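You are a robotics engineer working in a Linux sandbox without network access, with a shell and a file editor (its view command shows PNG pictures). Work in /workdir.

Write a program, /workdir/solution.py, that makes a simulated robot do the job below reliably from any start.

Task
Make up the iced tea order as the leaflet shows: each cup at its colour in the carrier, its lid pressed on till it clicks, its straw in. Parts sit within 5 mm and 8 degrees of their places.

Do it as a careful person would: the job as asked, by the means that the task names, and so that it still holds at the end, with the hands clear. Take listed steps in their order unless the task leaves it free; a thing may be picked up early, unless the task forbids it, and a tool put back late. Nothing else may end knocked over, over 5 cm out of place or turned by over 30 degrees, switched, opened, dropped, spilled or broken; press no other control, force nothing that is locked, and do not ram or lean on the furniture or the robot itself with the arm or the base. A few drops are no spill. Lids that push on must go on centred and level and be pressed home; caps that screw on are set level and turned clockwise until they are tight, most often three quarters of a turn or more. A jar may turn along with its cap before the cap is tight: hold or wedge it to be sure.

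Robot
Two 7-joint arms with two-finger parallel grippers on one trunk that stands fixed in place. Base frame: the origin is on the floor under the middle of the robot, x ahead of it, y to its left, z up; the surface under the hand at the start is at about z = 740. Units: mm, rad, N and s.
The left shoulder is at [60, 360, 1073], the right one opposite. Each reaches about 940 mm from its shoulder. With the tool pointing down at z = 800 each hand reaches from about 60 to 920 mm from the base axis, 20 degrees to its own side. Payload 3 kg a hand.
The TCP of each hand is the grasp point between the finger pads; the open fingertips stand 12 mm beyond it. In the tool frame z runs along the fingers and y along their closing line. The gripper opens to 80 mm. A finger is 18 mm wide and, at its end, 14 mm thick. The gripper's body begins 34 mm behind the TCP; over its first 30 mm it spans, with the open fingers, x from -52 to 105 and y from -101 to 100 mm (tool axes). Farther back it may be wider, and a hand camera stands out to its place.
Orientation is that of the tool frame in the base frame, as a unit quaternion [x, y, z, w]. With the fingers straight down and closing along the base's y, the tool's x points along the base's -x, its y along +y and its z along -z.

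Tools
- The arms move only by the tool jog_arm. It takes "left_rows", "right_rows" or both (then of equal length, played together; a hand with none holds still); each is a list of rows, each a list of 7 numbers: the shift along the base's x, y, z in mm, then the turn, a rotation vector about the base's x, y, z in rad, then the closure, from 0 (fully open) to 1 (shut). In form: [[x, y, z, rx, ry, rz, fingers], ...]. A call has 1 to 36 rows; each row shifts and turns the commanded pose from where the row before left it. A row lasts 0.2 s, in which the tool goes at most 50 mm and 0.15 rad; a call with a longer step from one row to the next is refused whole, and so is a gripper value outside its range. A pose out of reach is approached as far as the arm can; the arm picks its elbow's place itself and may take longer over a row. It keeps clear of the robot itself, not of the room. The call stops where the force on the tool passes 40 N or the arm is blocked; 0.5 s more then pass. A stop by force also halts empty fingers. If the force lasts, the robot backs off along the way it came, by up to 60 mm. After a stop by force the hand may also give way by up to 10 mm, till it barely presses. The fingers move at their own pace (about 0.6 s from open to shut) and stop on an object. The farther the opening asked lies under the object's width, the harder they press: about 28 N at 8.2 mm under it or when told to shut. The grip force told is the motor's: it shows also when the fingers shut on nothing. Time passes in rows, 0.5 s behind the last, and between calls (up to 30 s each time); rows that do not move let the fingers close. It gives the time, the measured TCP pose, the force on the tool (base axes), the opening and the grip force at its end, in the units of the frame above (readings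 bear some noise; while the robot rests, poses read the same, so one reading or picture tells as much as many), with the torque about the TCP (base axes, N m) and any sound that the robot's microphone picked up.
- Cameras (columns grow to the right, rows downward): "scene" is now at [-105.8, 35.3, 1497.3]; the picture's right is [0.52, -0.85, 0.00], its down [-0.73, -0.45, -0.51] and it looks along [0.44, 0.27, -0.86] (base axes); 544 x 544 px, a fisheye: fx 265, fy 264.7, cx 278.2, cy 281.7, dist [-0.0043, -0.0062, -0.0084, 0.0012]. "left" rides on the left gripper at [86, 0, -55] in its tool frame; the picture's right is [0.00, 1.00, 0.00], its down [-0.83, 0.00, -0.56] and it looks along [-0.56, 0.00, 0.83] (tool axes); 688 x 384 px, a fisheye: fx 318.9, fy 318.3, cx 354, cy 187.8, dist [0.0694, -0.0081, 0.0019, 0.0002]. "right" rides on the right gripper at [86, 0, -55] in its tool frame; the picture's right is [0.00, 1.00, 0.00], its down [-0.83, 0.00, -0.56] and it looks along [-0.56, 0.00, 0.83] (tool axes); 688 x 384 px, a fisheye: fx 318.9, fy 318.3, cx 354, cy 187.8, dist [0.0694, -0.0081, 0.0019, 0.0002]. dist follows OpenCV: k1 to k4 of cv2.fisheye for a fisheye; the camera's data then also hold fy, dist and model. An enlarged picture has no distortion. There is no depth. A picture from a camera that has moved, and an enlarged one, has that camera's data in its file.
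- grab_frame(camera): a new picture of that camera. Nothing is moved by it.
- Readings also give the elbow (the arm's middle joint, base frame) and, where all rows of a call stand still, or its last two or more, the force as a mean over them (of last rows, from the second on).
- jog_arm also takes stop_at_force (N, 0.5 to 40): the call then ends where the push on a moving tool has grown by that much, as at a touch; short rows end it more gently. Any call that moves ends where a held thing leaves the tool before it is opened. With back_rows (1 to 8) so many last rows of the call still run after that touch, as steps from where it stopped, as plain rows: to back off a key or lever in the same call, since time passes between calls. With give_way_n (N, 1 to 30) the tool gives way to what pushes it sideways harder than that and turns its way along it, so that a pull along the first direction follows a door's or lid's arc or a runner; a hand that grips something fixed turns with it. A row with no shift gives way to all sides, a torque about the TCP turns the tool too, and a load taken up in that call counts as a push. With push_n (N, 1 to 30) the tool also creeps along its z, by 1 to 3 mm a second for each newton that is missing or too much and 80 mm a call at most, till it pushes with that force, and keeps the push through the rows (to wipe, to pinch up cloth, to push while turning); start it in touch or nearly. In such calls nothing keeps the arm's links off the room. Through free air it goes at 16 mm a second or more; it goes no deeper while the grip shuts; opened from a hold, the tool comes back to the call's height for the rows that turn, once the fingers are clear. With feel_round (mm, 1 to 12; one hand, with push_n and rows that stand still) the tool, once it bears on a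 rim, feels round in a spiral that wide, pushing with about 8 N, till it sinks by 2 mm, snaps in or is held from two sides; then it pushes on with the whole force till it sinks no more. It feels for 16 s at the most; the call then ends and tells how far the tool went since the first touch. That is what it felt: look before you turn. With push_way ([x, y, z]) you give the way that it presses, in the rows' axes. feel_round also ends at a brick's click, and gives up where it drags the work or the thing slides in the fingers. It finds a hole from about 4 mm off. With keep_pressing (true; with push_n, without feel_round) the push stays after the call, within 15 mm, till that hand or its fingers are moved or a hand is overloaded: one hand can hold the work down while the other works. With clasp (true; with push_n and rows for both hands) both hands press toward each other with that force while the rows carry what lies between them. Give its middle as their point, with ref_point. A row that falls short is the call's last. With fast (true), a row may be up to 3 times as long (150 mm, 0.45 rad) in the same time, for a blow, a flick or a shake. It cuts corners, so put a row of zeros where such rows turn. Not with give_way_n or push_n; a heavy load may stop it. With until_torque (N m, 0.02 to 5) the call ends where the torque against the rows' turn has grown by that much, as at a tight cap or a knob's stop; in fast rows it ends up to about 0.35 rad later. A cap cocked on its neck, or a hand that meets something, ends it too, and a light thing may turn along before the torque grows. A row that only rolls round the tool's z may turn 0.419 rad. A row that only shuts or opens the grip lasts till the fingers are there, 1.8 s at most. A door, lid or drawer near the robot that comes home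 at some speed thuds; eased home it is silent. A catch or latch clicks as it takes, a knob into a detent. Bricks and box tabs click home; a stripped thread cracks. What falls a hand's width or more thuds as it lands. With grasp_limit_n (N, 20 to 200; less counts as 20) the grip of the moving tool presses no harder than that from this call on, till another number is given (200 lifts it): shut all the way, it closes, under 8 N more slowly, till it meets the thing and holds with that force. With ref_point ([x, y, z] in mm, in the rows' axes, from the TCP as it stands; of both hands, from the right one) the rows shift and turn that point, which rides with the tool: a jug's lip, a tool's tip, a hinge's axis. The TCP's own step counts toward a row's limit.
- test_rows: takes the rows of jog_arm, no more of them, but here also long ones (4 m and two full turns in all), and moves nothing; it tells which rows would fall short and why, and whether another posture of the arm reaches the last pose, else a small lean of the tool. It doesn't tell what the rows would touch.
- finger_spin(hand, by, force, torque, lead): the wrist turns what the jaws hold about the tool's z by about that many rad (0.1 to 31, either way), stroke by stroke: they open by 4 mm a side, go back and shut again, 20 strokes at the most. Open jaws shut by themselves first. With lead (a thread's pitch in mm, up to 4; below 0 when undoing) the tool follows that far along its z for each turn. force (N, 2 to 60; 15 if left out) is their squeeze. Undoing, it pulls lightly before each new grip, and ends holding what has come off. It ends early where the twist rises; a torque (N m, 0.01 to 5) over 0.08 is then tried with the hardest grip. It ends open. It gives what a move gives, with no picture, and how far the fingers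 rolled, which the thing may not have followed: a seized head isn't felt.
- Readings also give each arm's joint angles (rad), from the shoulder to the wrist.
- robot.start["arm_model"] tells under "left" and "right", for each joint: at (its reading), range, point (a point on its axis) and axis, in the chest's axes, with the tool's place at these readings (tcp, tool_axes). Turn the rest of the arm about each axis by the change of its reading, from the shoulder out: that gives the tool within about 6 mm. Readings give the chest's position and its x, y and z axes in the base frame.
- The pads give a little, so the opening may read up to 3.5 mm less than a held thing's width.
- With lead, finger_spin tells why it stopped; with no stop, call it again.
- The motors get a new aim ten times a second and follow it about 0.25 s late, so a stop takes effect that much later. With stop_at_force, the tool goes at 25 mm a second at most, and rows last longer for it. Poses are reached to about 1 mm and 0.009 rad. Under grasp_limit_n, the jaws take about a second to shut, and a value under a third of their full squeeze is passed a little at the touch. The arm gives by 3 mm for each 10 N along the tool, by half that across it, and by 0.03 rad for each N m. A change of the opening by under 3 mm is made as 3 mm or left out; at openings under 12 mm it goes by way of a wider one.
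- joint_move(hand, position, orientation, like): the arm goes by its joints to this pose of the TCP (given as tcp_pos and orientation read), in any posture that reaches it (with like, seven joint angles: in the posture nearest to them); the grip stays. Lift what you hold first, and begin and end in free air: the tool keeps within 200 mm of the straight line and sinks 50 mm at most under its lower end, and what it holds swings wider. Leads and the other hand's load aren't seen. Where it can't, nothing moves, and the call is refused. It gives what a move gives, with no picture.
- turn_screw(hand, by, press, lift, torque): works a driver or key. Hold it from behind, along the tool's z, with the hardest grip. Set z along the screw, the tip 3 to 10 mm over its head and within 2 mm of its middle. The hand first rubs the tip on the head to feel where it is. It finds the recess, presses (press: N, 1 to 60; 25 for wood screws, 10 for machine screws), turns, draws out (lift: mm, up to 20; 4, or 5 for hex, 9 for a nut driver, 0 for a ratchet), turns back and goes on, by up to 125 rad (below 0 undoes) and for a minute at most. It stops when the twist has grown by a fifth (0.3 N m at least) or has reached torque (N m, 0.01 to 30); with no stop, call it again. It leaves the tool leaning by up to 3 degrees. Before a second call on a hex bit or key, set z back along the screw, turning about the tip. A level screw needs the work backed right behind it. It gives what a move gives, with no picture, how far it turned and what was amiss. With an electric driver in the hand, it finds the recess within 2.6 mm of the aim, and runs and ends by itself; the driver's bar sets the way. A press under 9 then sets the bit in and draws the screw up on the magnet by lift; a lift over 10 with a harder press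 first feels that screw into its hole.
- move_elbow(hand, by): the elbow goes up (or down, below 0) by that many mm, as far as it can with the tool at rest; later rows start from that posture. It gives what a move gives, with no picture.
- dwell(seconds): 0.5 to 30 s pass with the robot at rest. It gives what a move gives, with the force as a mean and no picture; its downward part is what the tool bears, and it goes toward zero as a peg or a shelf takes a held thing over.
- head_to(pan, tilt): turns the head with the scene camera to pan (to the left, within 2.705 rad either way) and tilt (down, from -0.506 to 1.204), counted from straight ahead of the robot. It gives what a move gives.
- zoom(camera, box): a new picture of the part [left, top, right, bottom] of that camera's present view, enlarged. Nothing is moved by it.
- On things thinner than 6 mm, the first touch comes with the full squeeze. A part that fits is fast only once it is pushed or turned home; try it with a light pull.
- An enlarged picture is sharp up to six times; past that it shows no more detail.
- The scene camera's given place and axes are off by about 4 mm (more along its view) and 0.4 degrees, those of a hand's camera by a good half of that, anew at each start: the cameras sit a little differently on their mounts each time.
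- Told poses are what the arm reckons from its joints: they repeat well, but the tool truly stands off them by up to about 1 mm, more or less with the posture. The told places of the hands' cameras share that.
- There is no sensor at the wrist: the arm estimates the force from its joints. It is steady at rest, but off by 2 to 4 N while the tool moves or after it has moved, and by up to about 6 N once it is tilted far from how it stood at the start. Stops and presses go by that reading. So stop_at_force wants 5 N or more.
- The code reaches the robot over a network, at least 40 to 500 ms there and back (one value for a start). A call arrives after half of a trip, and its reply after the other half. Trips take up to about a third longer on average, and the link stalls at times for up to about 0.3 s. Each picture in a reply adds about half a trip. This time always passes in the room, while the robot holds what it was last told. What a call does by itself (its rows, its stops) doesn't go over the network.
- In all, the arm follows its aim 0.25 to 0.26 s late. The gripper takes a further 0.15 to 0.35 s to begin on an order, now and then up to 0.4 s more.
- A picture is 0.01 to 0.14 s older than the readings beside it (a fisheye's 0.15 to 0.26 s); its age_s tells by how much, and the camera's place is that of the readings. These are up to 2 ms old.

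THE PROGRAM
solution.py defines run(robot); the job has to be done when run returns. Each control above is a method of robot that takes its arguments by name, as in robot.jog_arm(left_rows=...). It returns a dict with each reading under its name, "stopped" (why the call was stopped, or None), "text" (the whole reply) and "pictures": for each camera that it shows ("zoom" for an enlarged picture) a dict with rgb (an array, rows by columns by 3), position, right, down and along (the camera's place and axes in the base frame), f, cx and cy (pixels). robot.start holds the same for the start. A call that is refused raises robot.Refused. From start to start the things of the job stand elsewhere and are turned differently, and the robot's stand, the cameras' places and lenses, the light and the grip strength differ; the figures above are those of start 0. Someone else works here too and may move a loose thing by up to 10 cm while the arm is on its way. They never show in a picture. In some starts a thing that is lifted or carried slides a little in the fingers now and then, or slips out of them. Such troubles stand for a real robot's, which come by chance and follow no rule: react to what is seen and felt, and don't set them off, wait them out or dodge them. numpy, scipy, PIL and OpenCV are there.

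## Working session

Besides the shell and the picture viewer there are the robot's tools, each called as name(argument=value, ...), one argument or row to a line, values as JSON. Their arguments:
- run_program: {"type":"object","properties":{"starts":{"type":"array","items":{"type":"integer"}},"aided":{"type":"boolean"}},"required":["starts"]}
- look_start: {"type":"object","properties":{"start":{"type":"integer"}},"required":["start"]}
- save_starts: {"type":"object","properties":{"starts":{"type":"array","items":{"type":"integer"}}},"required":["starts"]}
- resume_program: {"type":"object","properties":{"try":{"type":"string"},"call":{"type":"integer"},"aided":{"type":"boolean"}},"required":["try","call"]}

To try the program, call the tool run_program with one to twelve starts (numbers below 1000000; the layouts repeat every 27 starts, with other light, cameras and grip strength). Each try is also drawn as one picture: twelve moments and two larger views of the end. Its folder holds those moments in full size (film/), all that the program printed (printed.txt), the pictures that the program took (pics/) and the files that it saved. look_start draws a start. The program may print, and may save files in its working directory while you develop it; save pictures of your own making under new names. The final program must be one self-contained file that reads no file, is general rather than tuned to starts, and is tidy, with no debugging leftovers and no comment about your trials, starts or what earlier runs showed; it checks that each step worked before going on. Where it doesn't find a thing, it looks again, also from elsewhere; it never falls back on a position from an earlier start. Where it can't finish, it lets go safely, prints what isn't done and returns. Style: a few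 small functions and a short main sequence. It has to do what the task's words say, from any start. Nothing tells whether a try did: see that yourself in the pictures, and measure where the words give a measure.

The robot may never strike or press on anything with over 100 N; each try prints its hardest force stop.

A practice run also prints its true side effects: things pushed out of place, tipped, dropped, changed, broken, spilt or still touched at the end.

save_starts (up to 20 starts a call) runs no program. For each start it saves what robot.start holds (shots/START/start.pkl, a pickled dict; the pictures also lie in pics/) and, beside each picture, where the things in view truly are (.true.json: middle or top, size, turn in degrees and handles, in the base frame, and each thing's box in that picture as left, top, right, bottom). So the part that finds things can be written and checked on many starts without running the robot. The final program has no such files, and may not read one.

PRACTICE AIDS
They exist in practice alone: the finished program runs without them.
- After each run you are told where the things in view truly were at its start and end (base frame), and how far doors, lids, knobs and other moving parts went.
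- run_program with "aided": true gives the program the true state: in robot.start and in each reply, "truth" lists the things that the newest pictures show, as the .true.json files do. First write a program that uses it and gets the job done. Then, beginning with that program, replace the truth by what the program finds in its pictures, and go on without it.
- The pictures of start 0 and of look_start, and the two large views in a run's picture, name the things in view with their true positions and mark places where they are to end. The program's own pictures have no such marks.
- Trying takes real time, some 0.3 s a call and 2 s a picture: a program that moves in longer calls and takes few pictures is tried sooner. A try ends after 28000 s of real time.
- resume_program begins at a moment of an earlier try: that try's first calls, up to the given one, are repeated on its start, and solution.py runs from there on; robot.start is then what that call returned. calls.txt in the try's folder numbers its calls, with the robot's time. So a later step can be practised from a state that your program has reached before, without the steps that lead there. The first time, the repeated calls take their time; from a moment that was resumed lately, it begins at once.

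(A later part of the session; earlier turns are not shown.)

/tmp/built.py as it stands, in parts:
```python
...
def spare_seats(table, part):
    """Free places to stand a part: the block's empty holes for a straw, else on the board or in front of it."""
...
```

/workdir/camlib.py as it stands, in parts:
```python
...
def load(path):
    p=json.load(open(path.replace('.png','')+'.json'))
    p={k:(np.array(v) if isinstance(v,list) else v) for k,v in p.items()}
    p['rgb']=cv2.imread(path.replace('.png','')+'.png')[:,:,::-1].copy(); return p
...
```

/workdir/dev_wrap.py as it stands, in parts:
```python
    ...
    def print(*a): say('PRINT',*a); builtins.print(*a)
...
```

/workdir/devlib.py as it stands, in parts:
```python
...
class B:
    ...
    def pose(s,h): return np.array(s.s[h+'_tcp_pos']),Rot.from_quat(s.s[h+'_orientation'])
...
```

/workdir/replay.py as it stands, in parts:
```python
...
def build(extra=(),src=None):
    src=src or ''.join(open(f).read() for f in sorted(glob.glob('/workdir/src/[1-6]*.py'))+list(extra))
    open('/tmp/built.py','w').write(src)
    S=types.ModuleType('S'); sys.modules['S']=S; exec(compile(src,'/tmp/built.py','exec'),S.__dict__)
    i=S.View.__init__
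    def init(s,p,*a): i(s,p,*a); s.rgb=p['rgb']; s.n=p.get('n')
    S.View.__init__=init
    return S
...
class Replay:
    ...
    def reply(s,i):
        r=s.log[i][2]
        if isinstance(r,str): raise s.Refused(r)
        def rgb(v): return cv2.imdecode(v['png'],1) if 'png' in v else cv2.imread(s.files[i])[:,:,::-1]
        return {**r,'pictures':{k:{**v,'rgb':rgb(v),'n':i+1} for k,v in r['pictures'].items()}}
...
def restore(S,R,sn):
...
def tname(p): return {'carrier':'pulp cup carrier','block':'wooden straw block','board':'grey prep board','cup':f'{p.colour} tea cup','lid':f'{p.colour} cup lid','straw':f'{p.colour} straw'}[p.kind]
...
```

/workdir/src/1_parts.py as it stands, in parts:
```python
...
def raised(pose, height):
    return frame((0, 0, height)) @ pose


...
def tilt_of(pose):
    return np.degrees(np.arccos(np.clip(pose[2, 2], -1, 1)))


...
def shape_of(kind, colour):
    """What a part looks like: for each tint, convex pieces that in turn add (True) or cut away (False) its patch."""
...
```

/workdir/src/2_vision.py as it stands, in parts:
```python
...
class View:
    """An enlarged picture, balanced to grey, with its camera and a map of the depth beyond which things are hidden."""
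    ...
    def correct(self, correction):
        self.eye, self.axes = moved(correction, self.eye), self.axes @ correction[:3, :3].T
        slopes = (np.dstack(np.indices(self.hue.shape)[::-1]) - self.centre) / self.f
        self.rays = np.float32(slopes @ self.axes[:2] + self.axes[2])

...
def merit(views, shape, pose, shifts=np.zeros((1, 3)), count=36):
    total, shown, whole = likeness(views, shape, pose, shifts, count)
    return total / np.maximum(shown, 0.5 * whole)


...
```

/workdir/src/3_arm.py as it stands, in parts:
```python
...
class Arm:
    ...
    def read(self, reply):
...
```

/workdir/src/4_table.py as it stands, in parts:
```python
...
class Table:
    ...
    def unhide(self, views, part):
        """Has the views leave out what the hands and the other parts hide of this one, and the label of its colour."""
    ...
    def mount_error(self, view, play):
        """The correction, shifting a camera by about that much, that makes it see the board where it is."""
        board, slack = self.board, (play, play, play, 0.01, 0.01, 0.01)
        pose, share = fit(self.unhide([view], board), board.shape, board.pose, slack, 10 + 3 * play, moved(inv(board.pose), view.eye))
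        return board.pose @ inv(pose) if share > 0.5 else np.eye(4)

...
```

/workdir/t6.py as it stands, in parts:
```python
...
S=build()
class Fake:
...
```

```bash
cd /workdir && sed -n 219,242p runs/020_start1/trace.txt | grep -v zoom | cut -c1-220; echo ...; sed -n 405,436p runs/020_start1/trace.txt | grep -v zoom | cut -c1-220
```

```text
  no way yellow lid 24 cpu 0.0
  no way yellow lid 144 cpu 0.0
PLAN yellow lid left take h74 l30 set h-90 l60 board [ 104. -170.  230.] spin 75 cpu 0.7
  measure yellow lid 1 1.00  [746.5, 194.2, 760.5] t179.5 s-82 | err [-0.5, 0.2, 0.5] T t180 y-170.0
  align yellow lid 1.00  [ 0.7  0.4 -0.7]
  measure yellow lid 2 1.00  [746.5, 194.2, 760.7] t179.7 s89 | err [-0.5, 0.2, 0.7] T t180 y-170.0
#215 t369.8 left {'stop_at_force': 6} [747.1, 196.4, 770.5] F [0.1, -2.5, -2.0] w 79.9 []
  feel 0.3 [ 0.1  0.3 -0.1]
#216 t371.9 left {'grasp_limit_n': 22} [747.1, 196.3, 770.5] F [0.3, -2.6, -1.9] w 62.3 []
  no way yellow lid 24 cpu 0.4
  no way yellow lid 144 cpu 0.3
#218 t381.6 right {'grasp_limit_n': 22} [500.8, -261.4, 1110.2] F [-0.6, 0.2, -0.4] w 79.9 []
PRINT yellow lid: the other hand cannot take it over
#222 t399.7 left {'stop_at_force': 6} [746.5, 196.1, 771.4] F [0.3, -0.6, 0.8] w 62.3 []
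  feel 1.4 [ 0.  -0.1  1.4]
#223 t401.1 left {'grasp_limit_n': 22} [746.5, 196.1, 771.4] F [0.3, -0.8, 0.8] w 74.5 []
  found yellow lid [747.7, 193.5, 767.4] t0.0 s0 [0.91] | err [1.7, 0.5, 7.4] T t180 y-170.0 cpu 0.7
...
DROP green straw 2 [668.4, 50.1, 1014.1] 0.0
PRINT green straw: it slipped out of the fingers
#395 t757.0 left {'grasp_limit_n': 22} [668.4, 50.1, 1014.1] F [0.1, 0.4, -1.2] w 28.1 []
  measure green lid 1 0.96  [669.9, 49.6, 853.3] t0.0 s-88 | err [0.9, 0.6, 0.3] T t0 y-74.0
  align green lid 0.90  [-0.2 -2.3  1.1]
  measure green straw 2 0.35 FAIL [669.5, 49.5, 835.0] t0.0 s-88 | err [-100.5, 28.5, 3.0] T t0 y-89.0
CONFIRM green straw False None 
  found green straw [669.9, 49.6, 835.0] t0.0 s-88 [0.42] | err [-100.1, 28.6, 3.0] T t0 y-89.0 cpu 0.2
PLAN green straw left take h-28 l0 set h-28 l0 green lid [  0.   0. -85.] spin 0 cpu 1.4
  measure carrier 1 0.89  [668.6, 50.6, 771.0] t0.0 s-88 | err [0.6, 1.6, 0.0] T t0 y-88.0
  align carrier 0.80  [ 0.3 -0.3  0.2]
  measure green straw 2 0.71  [685.6, 78.1, 841.7] t26.4 s-88 | err [-84.4, 57.1, 9.7] T t0 y-89.0
PRINT green straw: it lies otherwise than it seemed
PLAN green straw left take h-45 l26 set h-28 l0 green lid [  0.   0. -85.] spin 165 cpu 1.5
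  measure carrier 1 0.98  [667.9, 50.0, 771.0] t0.0 s-88 | err [-0.1, 1.0, 0.0] T t0 y-88.0
  align carrier 0.92  [ 0.8 -0.8 -0.5]
  measure green straw 2 0.94  [677.0, 62.9, 835.7] t12.5 s59 | err [-93.0, 41.9, 3.7] T t0 y-89.0
PRINT green straw: it lies otherwise than it seemed
```

```bash
cd /workdir && sed -n 268,525p runs/020_start7/trace.txt | grep -v "zoom\|fall short" | cut -c1-200; grep -c "fall short" runs/020_start7/trace.txt;  grep "fall short" runs/020_start7/trace.txt | cut -c1-170 | awk 'NR%10==1'
```

```text
  found carrier [687.3, -111.7, 774.5] t17.8 s-93 [0.46] | err [-5.7, -0.7, 3.5] T t0 y-93.0 cpu 7.1
  no way green lid 24 cpu 0.0
  no way green lid 144 cpu 0.0
PLAN green lid left take h-42 l20 set h76 l71 board [ -16. -170.  230.] spin -150 cpu 0.6
  measure green lid 1 1.00  [762.7, 207.4, 759.8] t179.9 s-130 | err [-0.3, 0.4, -0.2] T t180 y68.0
  align green lid 0.96  [-3.6  0.6 -1.9]
  measure green lid 2 0.97  [762.7, 207.4, 759.8] t179.8 s35 | err [-0.3, 0.4, -0.2] T t180 y68.0
#273 t577.4 left {'stop_at_force': 6} [761.4, 207.7, 770.1] F [0.6, -2.0, -0.1] w 80.0 []
  feel 0.6 [-0.2 -0.6  0.1]
#274 t579.8 left {'grasp_limit_n': 22} [761.4, 207.7, 770.1] F [0.4, -1.9, 0.0] w 62.4 []
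PLAN green lid right take h65 l81 set h27 l10 green cup [ 0.  0. 89.] spin -180 cpu 0.6
  measure green lid 2 0.85  [562.9, 123.4, 970.3] t90.1 s120 | err [-0.1, 1.4, 0.3] T t90 y180.0
#281 t597.9 right {'stop_at_force': 6} [562.9, 108.2, 968.3] F [-0.8, 1.0, -0.1] w 59.6 []
  feel 1.1 [ 0.9 -0.1 -0.6]
#282 t600.1 right {'grasp_limit_n': 22} [562.4, 107.9, 968.8] F [-0.5, 1.2, 0.2] w 43.1 []
#283 t601.7 left {'grasp_limit_n': 22} [561.5, 132.2, 971.1] F [0.8, -1.1, -3.5] w 74.2 []
PLAN green lid right held set h26 l10 green cup [ 0.  0. 89.] spin -180 cpu 0.1
  measure green cup 1 0.15 FAIL [678.0, -112.0, 805.7] t17.8 s-93 | err [-16.0, 0.0, 1.7] T t0 y-93.0
  align green cup 0.06 FAIL [ 1.5 -0.   0.6]
  align green cup 0.20 FAIL [-3.4  0.9 -2.8]
  found carrier [686.8, -112.0, 775.4] t17.4 s-93 [0.46] | err [-6.2, -1.0, 4.4] T t0 y-93.0 cpu 4.9
  aim [547.6, -210.3, 1096.5] t23.8 s85 | err [-0.4, 0.7, -0.5] T t24 y159.0 change [252.4  12. ]
PLAN green lid right held set h26 l10 green cup [ 0.  0. 89.] spin -180 cpu 0.0
  measure green cup 1 0.14 FAIL [677.7, -112.2, 806.6] t17.4 s-93 | err [-16.3, -0.2, 2.6] T t0 y-93.0
  align green cup 0.06 FAIL [ 1.7 -0.2  1.1]
  align green cup 0.24 FAIL [-5.1 -0.1 -3.7]
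  found carrier [687.4, -111.8, 774.5] t17.7 s-93 [0.48] | err [-5.6, -0.8, 3.5] T t0 y-93.0 cpu 4.7
  aim [547.8, -211.4, 1096.8] t24.0 s85 | err [0.8, 0.6, -0.2] T t24 y158.0 change [252.5  12.7]
PLAN green lid right held set h26 l10 green cup [ 0.  0. 89.] spin -180 cpu 0.1
  measure green cup 1 0.15 FAIL [678.1, -112.0, 805.7] t17.7 s-93 | err [-15.9, -0.0, 1.7] T t0 y-93.0
  align green cup 0.06 FAIL [ 1.8 -0.2  1.2]
  align green cup 0.23 FAIL [-4.7  0.6 -3.8]
  found carrier [687.0, -111.8, 775.0] t17.6 s-93 [0.46] | err [-6.0, -0.8, 4.0] T t0 y-93.0 cpu 5.8
  aim [548.4, -211.4, 1096.6] t24.0 s85 | err [0.4, 0.6, -0.4] T t24 y159.0 change [252.8  12.3]
PLAN green lid right held set h26 l10 green cup [ 0.  0. 89.] spin -180 cpu 0.0
  measure green cup 1 0.15 FAIL [677.8, -112.1, 806.1] t17.6 s-93 | err [-16.2, -0.1, 2.1] T t0 y-93.0
  align green cup 0.06 FAIL [ 1.6 -0.4  1.5]
  align green cup 0.25 FAIL [-4.7  0.5 -3.7]
  found carrier [687.2, -111.8, 774.5] t17.3 s-93 [0.46] | err [-5.8, -0.8, 3.5] T t0 y-93.0 cpu 5.8
  aim [548.4, -210.5, 1096.5] t24.2 s85 | err [0.4, 0.5, -0.5] T t24 y158.0 change [251.7  12.5]
PLAN green lid right held set h26 l10 green cup [ 0.  0. 89.] spin -180 cpu 0.0
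  measure green cup 1 0.11 FAIL [678.1, -112.1, 805.7] t17.3 s-93 | err [-15.9, -0.1, 1.7] T t0 y-93.0
  align green cup 0.06 FAIL [ 2.   0.4 -0.2]
  align green cup 0.22 FAIL [-4.9  0.6 -3.9]
  found carrier [687.1, -111.8, 774.8] t17.4 s-93 [0.46] | err [-5.9, -0.8, 3.8] T t0 y-93.0 cpu 5.6
  aim [548.1, -210.9, 1096.4] t24.0 s85 | err [1.1, 0.1, -0.6] T t24 y166.0 change [251.9  12.2]
PLAN green lid right held set h26 l10 green cup [ 0.  0. 89.] spin -180 cpu 0.0
  measure green cup 1 0.17 FAIL [678.0, -112.0, 806.0] t17.4 s-93 | err [-16.0, 0.0, 2.0] T t0 y-93.0
  align green cup 0.06 FAIL [ 1.6  0.3 -0.3]
  align green cup 0.22 FAIL [-5.4  0.3 -4.1]
  found carrier [687.5, -111.8, 774.1] t17.2 s-93 [0.47] | err [-5.5, -0.8, 3.1] T t0 y-93.0 cpu 4.8
  aim [548.5, -211.9, 1096.0] t24.2 s85 | err [0.5, 0.1, -1.0] T t24 y166.0 change [252.4  12.9]
  no way green lid 0 cpu 0.0
PLAN green lid right held set h166 l10 board [-20. -85.  12.] spin -45 cpu 0.2
  measure green lid 1 1.00  [646.7, 134.0, 822.8] t0.0 s-135 | err [-0.3, -1.0, -1.2] T t1 y-49.0
  aim [646.7, 134.0, 822.8] t0.0 s-135 | err [-0.3, -1.0, -1.2] T t1 y-49.0 change [2.9 0.2]
#366 t776.1 right {'stop_at_force': 6} [647.2, 135.3, 777.1] F [1.7, 1.1, 0.5] w 42.5 []
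  feel 1.0 [0.3 0.8 0.4]
  lower True
#367 t777.7 right {'grasp_limit_n': 22} [647.1, 135.2, 777.0] F [1.4, 0.8, -0.6] w 54.5 []
  found carrier [687.0, -111.8, 775.1] t17.6 s-93 [0.46] | err [-6.0, -0.8, 4.1] T t0 y-93.0 cpu 5.9
PLAN green lid left take h-32 l10 set h9 l8 green cup [ 0.  0. 89.] spin 0 cpu 1.4
  measure green lid 1 0.98  [645.7, 135.8, 759.3] t0.0 s-134 | err [-0.3, 0.8, -0.7] T t0 y-49.0
#379 t811.2 left {'stop_at_force': 6} [644.3, 136.6, 774.6] F [1.5, -0.9, -0.2] w 57.0 []
  feel 0.2 [-0.  -0.   0.2]
#380 t813.5 left {'grasp_limit_n': 22} [644.3, 136.6, 774.6] F [1.7, -0.7, -0.1] w 42.7 []
PLAN green lid left held set h9 l8 green cup [ 0.  0. 89.] spin 0 cpu 0.2
  measure green cup 1 0.04 FAIL [677.8, -112.1, 806.3] t17.6 s-93 | err [-16.2, -0.1, 2.3] T t0 y-93.0
  align green cup 0.06 FAIL [0.6 4.5 2.5]
  align green cup 0.18 FAIL [-3.   0.6 -2.8]
  found carrier [687.1, -111.8, 774.9] t17.6 s-93 [0.47] | err [-5.9, -0.8, 3.9] T t0 y-93.0 cpu 5.5
  aim [550.4, 441.0, 1097.0] t23.5 s-127 | err [0.4, -0.0, -1.0] T t24 y-43.0 change [593.7  33.5]
PLAN green lid left held set h9 l9 green cup [ 0.  0. 89.] spin 0 cpu 0.1
  measure green cup 1 0.07 FAIL [677.9, -112.1, 806.1] t17.6 s-93 | err [-16.1, -0.1, 2.1] T t0 y-93.0
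  align green cup 0.05 FAIL [0.5 4.3 2.3]
  align green cup 0.20 FAIL [-1.5  0.9 -1.7]
  found carrier [686.9, -111.8, 775.4] t17.7 s-93 [0.46] | err [-6.1, -0.8, 4.4] T t0 y-93.0 cpu 6.0
  aim [547.6, 442.1, 1096.6] t23.5 s-127 | err [-0.4, 1.1, -0.4] T t23 y-43.0 change [594.9  33.5]
PLAN green lid left held set h9 l9 green cup [ 0.  0. 89.] spin 0 cpu 0.0
  measure green cup 1 0.08 FAIL [677.6, -112.0, 806.6] t17.7 s-93 | err [-16.4, -0.0, 2.6] T t0 y-93.0
  align green cup 0.06 FAIL [0.4 4.8 2. ]
  align green cup 0.16 FAIL [-3.4  0.6 -2.9]
  found carrier [687.3, -111.8, 774.6] t17.6 s-93 [0.47] | err [-5.7, -0.8, 3.6] T t0 y-93.0 cpu 4.8
  aim [548.1, 442.4, 1097.0] t23.6 s-127 | err [0.1, 0.4, -1.0] T t23 y-42.0 change [593.3  33.3]
PLAN green lid left held set h9 l8 green cup [ 0.  0. 89.] spin 0 cpu 0.0
#418 t903.1 left {} [609.8, 188.9, 1130.0] F [-0.2, -0.2, -0.4] w 17.7 ['heard: thud', 'stopped in row 13 (left hand): the held thing left the tool; the commanded pose is now the measured one']
PRINT green lid: it slipped out of the fingers
#419 t904.8 left {'grasp_limit_n': 22} [609.5, 188.7, 1130.1] F [0.3, -0.5, -1.0] w 29.3 []
  found carrier [687.3, -111.7, 774.6] t17.6 s-93 [0.47] | err [-5.7, -0.7, 3.6] T t0 y-93.0 cpu 5.7
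  found green lid [642.1, 199.4, 760.0] t0.0 s-0 [0.98] | err [0.1, 0.4, 0.0] T t0 y-23.0 cpu 0.7
PLAN green lid left take h-30 l5 set h-18 l13 green cup [ 0.  0. 89.] spin 105 cpu 2.4
  measure green lid 1 1.00  [641.4, 199.2, 759.3] t0.0 s-0 | err [-0.6, 0.2, -0.7] T t0 y-23.0
#433 t933.9 left {'stop_at_force': 6} [641.6, 200.3, 773.4] F [0.5, -1.6, 0.7] w 57.0 []
  feel 1.2 [ 0.9  0.7 -0.3]
#434 t935.9 left {'grasp_limit_n': 22} [641.5, 200.3, 773.5] F [0.2, -1.6, 0.6] w 42.7 []
PLAN green lid left held set h-18 l13 green cup [ 0.  0. 89.] spin 105 cpu 0.2
  measure green cup 1 0.14 FAIL [678.0, -112.1, 805.7] t17.6 s-93 | err [-16.0, -0.1, 1.7] T t0 y-93.0
  align green cup 0.07 FAIL [1.5 5.2 1.1]
  align green cup 0.20 FAIL [-1.6  1.3 -1.7]
  found carrier [686.9, -111.8, 775.4] t17.7 s-93 [0.46] | err [-6.1, -0.8, 4.4] T t0 y-93.0 cpu 4.6
  aim [545.4, 442.0, 1096.5] t19.2 s5 | err [-0.6, -1.0, -1.5] T t19 y-18.0 change [605.8   8.8]
PLAN green lid left held set h12 l13 green cup [ 0.  0. 89.] spin 135 cpu 0.1
  measure green cup 1 0.16 FAIL [677.6, -112.0, 806.6] t17.7 s-93 | err [-16.4, -0.0, 2.6] T t0 y-93.0
  align green cup 0.04 FAIL [0.  3.3 3.8]
  align green cup 0.18 FAIL [-2.8  1.2 -2.7]
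  found carrier [687.2, -111.8, 774.7] t17.4 s-93 [0.47] | err [-5.8, -0.8, 3.7] T t0 y-93.0 cpu 4.8
  aim [546.0, 441.9, 1097.4] t18.9 s5 | err [-1.0, -0.1, -0.6] T t19 y-15.0 change [593.2  36. ]
PLAN green lid left held set h12 l13 green cup [ 0.  0. 89.] spin 135 cpu 0.1
  measure green cup 1 0.07 FAIL [678.1, -112.1, 805.9] t17.4 s-93 | err [-15.9, -0.1, 1.9] T t0 y-93.0
  align green cup 0.05 FAIL [1.  4.2 2.3]
  align green cup 0.18 FAIL [-3.1  0.9 -2.8]
  found carrier [687.4, -111.9, 774.6] t17.6 s-93 [0.46] | err [-5.6, -0.9, 3.6] T t0 y-93.0 cpu 4.4
  aim [545.0, 442.2, 1095.7] t18.8 s5 | err [-0.0, -0.8, -1.3] T t18 y-15.0 change [594.3  36. ]
PLAN green lid left held set h12 l13 green cup [ 0.  0. 89.] spin 135 cpu 0.1
  measure green cup 1 0.16 FAIL [678.1, -112.1, 805.8] t17.6 s-93 | err [-15.9, -0.1, 1.8] T t0 y-93.0
  align green cup 0.06 FAIL [0.9 4.4 1.9]
  align green cup 0.18 FAIL [-3.6  0.7 -3.1]
  found carrier [687.4, -111.8, 774.7] t17.9 s-93 [0.47] | err [-5.6, -0.8, 3.7] T t0 y-93.0 cpu 5.5
  aim [546.3, 441.2, 1097.6] t18.8 s5 | err [-0.7, -1.8, 2.6] T t18 y-14.0 change [592.9  36.3]
PLAN green lid left held set h12 l13 green cup [ 0.  0. 89.] spin 135 cpu 0.1
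  measure green cup 1 0.17 FAIL [678.0, -112.0, 805.8] t17.9 s-93 | err [-16.0, -0.0, 1.8] T t0 y-93.0
  align green cup 0.06 FAIL [0.5 4.7 1.5]
  align green cup 0.23 FAIL [-2.   1.5 -2.2]
  found carrier [687.3, -111.7, 774.6] t17.7 s-93 [0.47] | err [-5.7, -0.7, 3.6] T t0 y-93.0 cpu 4.5
  aim [544.8, 442.6, 1097.0] t19.0 s5 | err [-1.2, -1.4, 3.0] T t18 y-14.0 change [595.4  36.2]
PLAN green lid left held set h-18 l13 green cup [ 0.  0. 89.] spin 105 cpu 0.1
#504 t1086.9 left {} [687.3, -118.8, 1007.1] F [1.0, -1.3, 0.0] w 16.1 ['heard: thud', 'stopped in row 31 (left hand): the held thing left the tool; the commanded pose is now the measured one']
PRINT green lid: it slipped out of the fingers
#505 t1088.6 left {'grasp_limit_n': 22} [686.9, -118.7, 1007.4] F [0.8, -0.8, -1.3] w 27.8 []
  found carrier [691.6, -111.3, 771.0] t0.0 s-93 [0.45] | err [-1.4, -0.3, 0.0] T t0 y-93.0 cpu 5.5
  found green lid None None  cpu 0.9
  found green lid [718.4, -125.6, 839.6] t61.3 s-26 [0.68] | err [19.4, -9.6, -17.4] T t10 y-8.0 cpu 1.4
  found green cup [670.2, -114.0, 865.6] t129.7 s-35 [0.63] | err [-23.8, -2.0, 61.6] T t0 y-93.0 cpu 6.8
  no way green cup 24 cpu 0.0
  no way green cup 144 cpu 0.0
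PLAN green cup right take h-67 l63 set h114 l65 board [  95. -170.  230.] spin 0 cpu 0.7
41
#245 left hand would fall short: row 12, 13, 14 (row 12: the arm would meet the other arm; short by 49.0 mm and 0.0 rad; another posture of the arm reaches the last pose)
#426 left hand would fall short: row 12, 13 (row 12: the arm would meet the other arm; short by 30.0 mm and 0.035 rad; another posture of the arm reaches the last pose)
#490 left hand would fall short: row 6, 7 (row 6: the arm would meet the other arm; short by 136.0 mm and 0.0 rad; another posture of the arm reaches the last pose)
#666 left hand would fall short: row 12, 13, 14 (row 12: the arm would meet the other arm; short by 70.0 mm and 0.0 rad; another posture of the arm reaches the last pose)
#676 left hand would fall short: row 12, 13 (row 12: the arm would meet the other arm; short by 49.0 mm and 0.105 rad; another posture of the arm reaches the last pose)
```

```bash
cd /workdir && sed -n 436,500p runs/020_start1/trace.txt | grep "measure green straw\|found" | cut -c1-200; ls runs/020_start1/pics | tail -12; cat mont.py; cat replay.py
```

```text
  measure green straw 2 1.00  [668.1, 48.6, 834.1] t0.0 s56 | err [-101.9, 27.6, 2.1] T t0 y-89.0
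  measure green straw 2 0.98  [681.7, 69.9, 838.0] t19.1 s15 | err [-88.3, 48.9, 6.0] T t0 y-89.0
  measure green straw 2 1.00  [667.8, 49.1, 833.9] t0.0 s58 | err [-102.2, 28.1, 1.9] T t0 y-89.0
  measure green straw 2 0.88  [681.8, 69.7, 838.1] t18.8 s14 | err [-88.2, 48.7, 6.1] T t0 y-89.0
  measure green straw 2 1.00  [668.4, 48.9, 834.2] t0.0 s58 | err [-101.6, 27.9, 2.2] T t0 y-89.0
  measure green straw 2 0.87  [682.0, 71.1, 838.5] t20.0 s15 | err [-88.0, 50.1, 6.5] T t0 y-89.0
532_zoom.json
532_zoom.png
535_zoom.json
535_zoom.png
538_zoom.json
538_zoom.png
542_zoom.json
542_zoom.png
543_zoom.json
543_zoom.png
544_zoom.json
544_zoom.png
import sys,cv2,numpy as np
def mont(ims,cols,size):
    out=[]
    for im in ims:
        k=size/max(im.shape[:2]); im=cv2.resize(im,None,fx=k,fy=k,interpolation=cv2.INTER_AREA if k<1 else cv2.INTER_CUBIC)
        out.append(im)
    H=max(i.shape[0] for i in out); W=max(i.shape[1] for i in out)
    rows=(len(out)+cols-1)//cols
    M=np.zeros((rows*H,cols*W,3),np.uint8)
    for i,im in enumerate(out):
        M[i//cols*H:i//cols*H+im.shape[0],i%cols*W:i%cols*W+im.shape[1]]=im
    return M
if __name__=='__main__':
    cols,size=int(sys.argv[1]),int(sys.argv[2])
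    ims=[]
    for f in sys.argv[3:]:
        im=cv2.imread(f); k=max(im.shape)/size
        cv2.putText(im,f.split('/')[-1][:-4],(4,int(14*k)),0,0.45*k,(255,0,255),max(1,int(k))); ims.append(im)
    cv2.imwrite('/tmp/m.png',mont(ims,cols,size))
import pickle,glob,types,sys,numpy as np,cv2,os
def build(extra=(),src=None):
    src=src or ''.join(open(f).read() for f in sorted(glob.glob('/workdir/src/[1-6]*.py'))+list(extra))
    open('/tmp/built.py','w').write(src)
    S=types.ModuleType('S'); sys.modules['S']=S; exec(compile(src,'/tmp/built.py','exec'),S.__dict__)
    i=S.View.__init__
    def init(s,p,*a): i(s,p,*a); s.rgb=p['rgb']; s.n=p.get('n')
    S.View.__init__=init
    return S
class End(BaseException): pass
class Replay:
    class Refused(Exception): pass
    def __init__(s,d,strict=True):
        s.d=d; s.start,s.log=pickle.load(open(d+'/log.pkl','rb')); s.i=0; s.strict=strict
        for c,p in s.start['pictures'].items(): p['rgb']=np.zeros(p['rgb'],np.uint8)
        files=sorted([f for f in glob.glob(d+'/pics/*.png') if not os.path.basename(f).startswith('000_')],key=lambda f:int(os.path.basename(f).split('_')[0]))
        idx=[i for i,l in enumerate(s.log) if isinstance(l[2],dict) and l[2]['pictures']]
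        s.files=dict(zip(idx,files)); s.missing=len(idx)-len(files)
    def reply(s,i):
        r=s.log[i][2]
        if isinstance(r,str): raise s.Refused(r)
        def rgb(v): return cv2.imdecode(v['png'],1) if 'png' in v else cv2.imread(s.files[i])[:,:,::-1]
        return {**r,'pictures':{k:{**v,'rgb':rgb(v),'n':i+1} for k,v in r['pictures'].items()}}
    def __getattr__(s,n):
        def f(**k):
            while True:
                if s.i>=len(s.log): raise End()
                m,kk,r=s.log[s.i]; s.i+=1
                if m==n and kk.get('camera')==k.get('camera') and ('left_rows' in k)==('left_rows' in kk): return s.reply(s.i-1)
                assert not s.strict,(s.i,m,n)
        return f
def restore(S,R,sn):
    t=S.Table(R); R.i=sn['at']; R.strict=False
    t.by={p.name:p for p in [t.board,t.block]+t.parts}
    for n,d in sn['parts'].items(): t.by[n].__dict__.update(d)
    for p in t.parts:
        if p.kind=='lid' and p.base.closed: p.shape=S.shape_of('lid on cup',p.colour)
    for a,d in zip(t.arms,sn['arms']): a.__dict__.update(d); a.load=t.by.get(a.load); t.by[a.hand]=a
    t.head_error=sn['head_error']; t.head=sn['head'] and {**sn['head'],'rgb':np.zeros(sn['head']['rgb'])}
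    t.views=[1] if sn['at'] else []
    return t
def tname(p): return {'carrier':'pulp cup carrier','block':'wooden straw block','board':'grey prep board','cup':f'{p.colour} tea cup','lid':f'{p.colour} cup lid','straw':f'{p.colour} straw'}[p.kind]
def overlay(S,view,items,mask=True):
    im=np.ascontiguousarray(np.asarray(view.rgb)[:,:,::-1]).copy()
    for shape,pose in items:
        rows=S.edge_gaps(view,shape,pose,1.2); uv,_=view.project(rows[:,:3])
        for u,r in zip(uv,rows):
            ok=abs(r[6])<max(.7,1.5/r[7])
            cv2.circle(im,(int(u[0]*16),int(u[1]*16)),28,(255,255,0) if ok else (255,0,255),-1,cv2.LINE_AA,4)
    cv2.putText(im,str(view.n),(5,30),0,1,(255,0,255),2)
    return im
```

View /workdir/runs/020_start1/film.png

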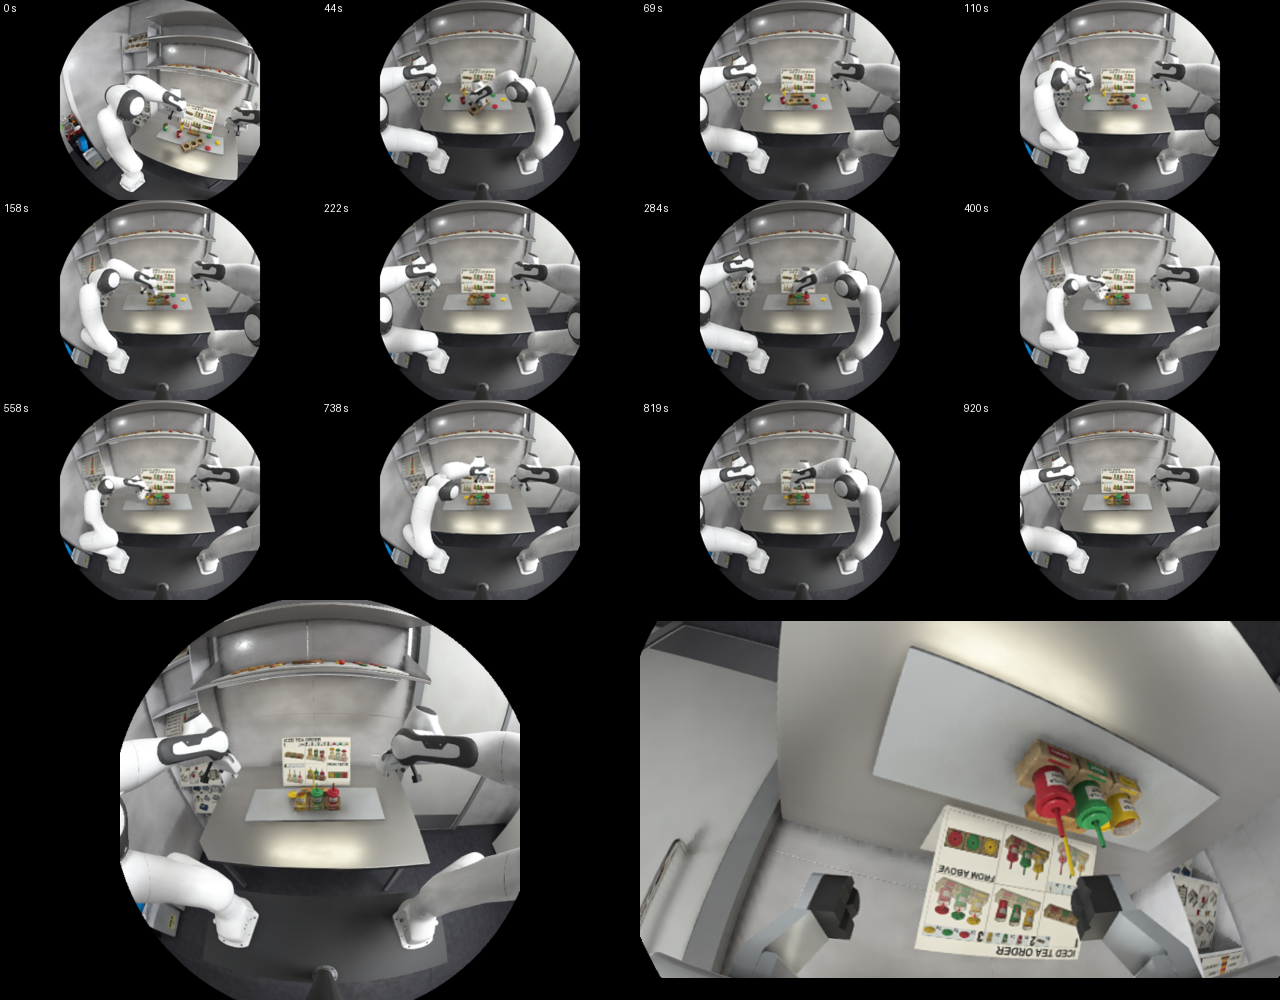

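```bash
cd /workdir && cat t16.py; cat t6.py; cat ed.py
```

```text
# kinematic dry run from the last state of a run
exec(open('t6.py').read().replace("__name__=='__main__'","0"))
for d in sys.argv[1:]:
    print('==',d); R=Fake(int(d.split('start')[1])%27); sn=[s for s in pickle.load(open(d+'/snaps.pkl','rb')) if s['what']=='survey'][-1]
    t=restore(S,R,sn)
    for a in t.arms: a.read(R.start)
    for p in t.parts:
        p.tries=0; x=sn['truth'][tname(p)]
        if p.kind=='lid' and not p.placed and x['tilt']>90: p.pose=S.frame(x['centre'])@S.DOWN@S.frame((0,0,-8))
    while p:=S.next_part(t):
        p.tries+=2; S.bring(t,p)
    print([p.name for p in t.parts if not p.placed])
# kinematic dry run: truth poses, fake robot, no vision
from replay import *
import json,time,itertools
from scipy.spatial.transform import Rotation as Rot
S=build()
class Fake:
    class Refused(Exception): pass
    def __init__(s,n):
        s.start=pickle.load(open(f'shots/{n}/start.pkl','rb')); s.s={k:v for k,v in s.start.items()}; s.s['stopped']=None; s.w={}
    def jog_arm(s,**k):
        for h in ('left','right'):
            for r in k.get(h+'_rows',[]):
                assert np.linalg.norm(r[:3])<=50 and np.linalg.norm(r[3:6])<=.15 and 0<=r[6]<=1
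                s.s[h+'_tcp_pos']=np.add(s.s[h+'_tcp_pos'],r[:3]); s.s[h+'_orientation']=(Rot.from_rotvec(r[3:6])*Rot.from_quat(s.s[h+'_orientation'])).as_quat()
                s.s[h+'_width']=80*(1-r[6]) or s.w[h]
        s.s['text']='heard: snap' if 'push_n' in k else ''
        return dict(s.s)
    def test_rows(s,**k): return {'text':'ok'}
def truth(n):
    th={}
    for c in ['scene','left','right']:
        for t in json.load(open(f'shots/{n}/pics/000_{c}.true.json'))['things']: th[t['name']]=t
    return th
def name(p): return {'carrier':'pulp cup carrier','block':'wooden straw block','board':'grey prep board','cup':f'{p.colour} tea cup','lid':f'{p.colour} cup lid','straw':f'{p.colour} straw'}[p.kind]
def survey(t):
    if t.board.pose is None:
        for p in [t.board,t.block]+t.parts:
            x=TH[name(p)]; tilt=x['tilt'] if x['tilt']>60 else 0
            p.pose=S.frame(x['centre'])@S.turn('z',x['yaw'])@S.turn('y',tilt)@S.frame((0,0,-p.height/2))
            if 0<x['tilt']<60: p.pose[2,3]=752
    for a in t.arms: t.park(a)
S.Table.survey=survey; S.Table.inspect=lambda *a:[1]; S.Table.measure=lambda *a:True; S.with_label=lambda v,p:p.pose; S.Table.agrees=lambda *a:True
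_p=S.best_way
def best_way(t,p,*a):
    t0=time.process_time(); r=_p(t,p,*a)
    if not r: return r
    arm,g,s=r; R.w[arm.hand]=g.width
    A,B=g.part@g.tool,s.base.pose@s.pose@g.tool
    if not arm.load and VERBOSE:
        ob=t.obstacles(p); c=[S.hand_clearances(t,arm,P,o,ob) for P,o in((A,g.opening),(B,g.width+12))]
        print(' ',p.name.ljust(13),arm.hand.ljust(5),f'take h{arm.heading(A):.0f} l{180-S.tilt_of(A):.0f} c{c[0][:6].min():.0f}/{c[0][6:].min():.0f}',f'set h{arm.heading(B):.0f} l{180-S.tilt_of(B):.0f} c{c[1][:6].min():.0f}/{c[1][6:].min():.0f}',*([s.base.name,s.pose[:3,3].round(),f'spin {S.spin_of(s.pose):.0f}'] if s.base is not p.base or (p.kind=='cup' and s.cost) else []),f'cpu {time.process_time()-t0:.1f}')
    return r
S.best_way=best_way; VERBOSE=True
if __name__=='__main__':
  for n in map(int,sys.argv[1:]):
    print('==',n); TH=truth(n); R=Fake(n); S.run(R)
import glob
def path(n): return glob.glob(f'/workdir/src/{n}_*.py')[0] if isinstance(n,int) else n
def sub(n,a,b):
    p=path(n); s=open(p).read(); assert s.count(a)==1,(p,s.count(a),a); open(p,'w').write(s.replace(a,b))
def span(n,a,z,b):
    p=path(n); s=open(p).read(); i=s.index(a); j=s.index(z,i+1) if z else len(s); open(p,'w').write(s[:i]+b+s[j:])
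```

```bash
cd /workdir && cat > t17.py <<'E'
exec(open('t6.py').read().replace("__name__=='__main__'","0"))
d='runs/020_start1'; R=Fake(1); sn=[s for s in pickle.load(open(d+'/snaps.pkl','rb')) if s['what']=='survey'][-1]
t=restore(S,R,sn)
print([ (s.pose[:3,3].tolist(),round(s.cost)) for s in S.spare_seats(t,t.by['yellow lid'])], t.board.pose[:3,3])
E
python3 t17.py
```

```text
[([-200.0, -55.0, 12.0], 25), ([-200.0, -25.0, 12.0], 25), ([-220.0, -85.0, 12.0], 28), ([-240.0, -70.0, 12.0], 30), ([-240.0, -85.0, 12.0], 30), ([-180.0, -70.0, 12.0], 32)] [691.58976229  68.71129807 740.        ]
```

```bash
cd /workdir && cat t11.py; cat > t18.py <<'E'
from replay import *
S=build()
for d in sys.argv[1:]:
    R=Replay('runs/'+d)
    for sn in [s for s in pickle.load(open('runs/'+d+'/snaps.pkl','rb')) if s['what']=='survey'][4:]:
        t=restore(S,R,sn)
        cups=[c for c in t.steps[1] if c.placed and not c.closed]
        if not cups or S.tilt_of(t.carrier.pose)>5: continue
        i=sn['at']; views=[]
        while len(views)<3:
            n,k,r=R.log[i]
            if n=='jog_arm':
                for a in t.arms: a.load=None; a.read(r)
            if n=='zoom': views.append(S.View(R.reply(i)['pictures']['zoom'],t.head_error if k['camera']=='scene' else np.eye(4)))
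            i+=1
        for v in views[:2]: v.correct(t.mount_error(v,1))
        out=[]
        for c in cups:
            lid=t.by[c.colour+' lid']; lid.pose=None; t.unhide(views,c)
            out.append(f"{c.colour} {S.merit(views,c.shape,c.pose)[0]:.2f} {S.merit(views,S.shape_of('lid on cup',c.colour),c.pose@lid.seat)[0]:.2f} {S.merit(views,lid.shape,S.raised(c.pose@lid.seat,3))[0]:.2f} z{sn['truth'][tname(lid)]['centre'][2]}")
        print(d,sn['at'],out)
E
python3 t18.py 020_start7 020_start1 020_start3
```

```text
# redo the k-th survey of runs with the present code
from replay import *
import time
S=build(); np.set_printoptions(precision=1,suppress=True,linewidth=200)
for a in sys.argv[1:]:
    d,_,k=a.partition(':'); R=Replay(d); sn=[s for s in pickle.load(open(d+'/snaps.pkl','rb')) if s['what']=='survey' and s['at']>=int(k or 0)][0]
    t=restore(S,R,sn); t.park=lambda *a:None
    for m,kk,r in R.log[sn['at']:]:
        if m=='zoom' and kk['camera']=='right': break
        if m=='jog_arm':
            for arm in t.arms: arm.read(r)
    t0=time.process_time()
    try: t.survey()
    except End: pass
    T=dict(sn['truth'])
    for m,kk,r in R.log[sn['at']:R.i]: T.update({x['name']:x for x in r.get('truth',[])})
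    print(a,f'cpu {time.process_time()-t0:.0f}')
    for p in [t.board,t.block]+t.parts:
        c=T.get(tname(p))
        if p.pose is not None: print('  ',p.name.ljust(13),p.middle()-(c['centre'] if c else 0),f"t{S.tilt_of(p.pose):.0f}/{c and c['tilt']} s{S.spin_of(p.pose):.0f}/{c and c['yaw']}",f'{S.merit(t.unhide(t.views,p),p.shape,p.pose)[0]:.2f}' if t.views else '')
        elif t.views: print('  ',p.name,None)
020_start7 107 ['red 0.34 0.29 0.30 z856.0', 'green 0.69 0.11 0.05 z760.0', 'yellow 0.79 0.13 0.04 z760.0']
020_start7 135 ['green 0.69 0.07 0.03 z760.0', 'yellow 0.80 0.13 0.03 z760.0']
020_start7 150 ['green 0.69 0.07 0.02 z760.0', 'yellow 0.79 0.13 0.03 z760.0']
020_start7 165 ['green 0.74 0.09 0.03 z760.0', 'yellow 0.82 0.18 0.07 z760.0']
020_start7 184 ['green 0.78 0.09 0.04 z760.0', 'yellow 0.74 0.15 0.10 z760.0']
020_start7 199 ['green 0.78 0.09 0.05 z760.0', 'yellow 0.73 0.15 0.10 z760.0']
020_start7 225 ['green 0.76 0.09 0.05 z760.0']
020_start7 239 ['green 0.75 0.09 0.05 z760.0']
020_start7 260 ['green 0.18 0.02 0.10 z760.0']
020_start1 100 ['red 0.69 0.12 0.05 z760.0', 'green 0.75 0.08 0.02 z760.0', 'yellow 0.80 0.13 0.04 z760.0']
020_start1 125 ['green 0.76 0.07 0.02 z760.0', 'yellow 0.79 0.13 0.04 z760.0']
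020_start1 141 ['green 0.73 0.05 0.02 z760.0', 'yellow 0.78 0.13 0.04 z760.0']
020_start1 166 ['yellow 0.78 0.14 0.04 z760.0']
020_start1 189 ['yellow 0.78 0.10 0.03 z760.0']
020_start1 203 ['yellow 0.79 0.10 0.03 z760.0']
020_start1 224 ['yellow 0.79 0.10 0.04 z760.0']
020_start1 237 ['yellow 0.79 0.08 0.03 z760.0']
020_start1 260 ['yellow 0.79 0.08 0.03 z760.0']
020_start1 273 ['yellow 0.79 0.10 0.03 z760.0']
020_start1 295 ['yellow 0.79 0.09 0.03 z760.0']
020_start1 311 ['yellow 0.80 0.10 0.03 z760.0']
020_start1 332 ['yellow 0.79 0.09 0.03 z760.0']
020_start1 349 ['yellow 0.81 0.10 0.03 z760.0']
020_start1 374 ['yellow 0.80 0.11 0.04 z760.0']
020_start1 399 ['yellow 0.81 0.10 0.02 z760.0']
020_start1 409 ['yellow 0.80 0.11 0.03 z760.0']
020_start1 420 ['yellow 0.80 0.09 0.02 z760.0']
020_start1 431 ['yellow 0.77 0.08 0.02 z760.0']
020_start1 442 ['yellow 0.81 0.10 0.03 z760.0']
020_start1 453 ['yellow 0.78 0.08 0.03 z760.0']
020_start1 464 ['yellow 0.81 0.12 0.03 z760.0']
020_start1 475 ['yellow 0.78 0.09 0.02 z760.0']
020_start1 486 ['yellow 0.81 0.11 0.03 z760.0']
020_start3 101 ['red 0.72 0.11 0.05 z760.0', 'green 0.73 0.09 0.03 z760.0', 'yellow 0.84 0.17 0.06 z760.0']
020_start3 118 ['red 0.73 0.12 0.07 z783.0', 'green 0.74 0.08 0.03 z760.0', 'yellow 0.84 0.17 0.06 z760.0']
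020_start3 132 ['red 0.80 0.15 0.10 z783.0', 'green 0.73 0.12 0.09 z760.0', 'yellow 0.68 0.17 0.13 z760.0']
020_start3 142 ['red 0.80 0.16 0.10 z783.0', 'green 0.75 0.12 0.09 z760.0', 'yellow 0.70 0.17 0.13 z760.0']
020_start3 158 ['red 0.80 0.15 0.10 z783.0', 'green 0.72 0.12 0.09 z760.0', 'yellow 0.67 0.17 0.13 z760.0']
020_start3 181 ['red 0.84 0.17 0.09 z783.0', 'yellow 0.61 0.15 0.13 z760.0']
020_start3 202 ['red 0.84 0.16 0.09 z783.0', 'yellow 0.62 0.15 0.14 z760.0']
020_start3 215 ['red 0.84 0.16 0.08 z783.0', 'yellow 0.60 0.14 0.13 z760.0']
020_start3 250 ['red 0.84 0.17 0.09 z783.0', 'yellow 0.64 0.15 0.13 z760.0']
020_start3 279 ['yellow 0.69 0.15 0.12 z760.0']
```

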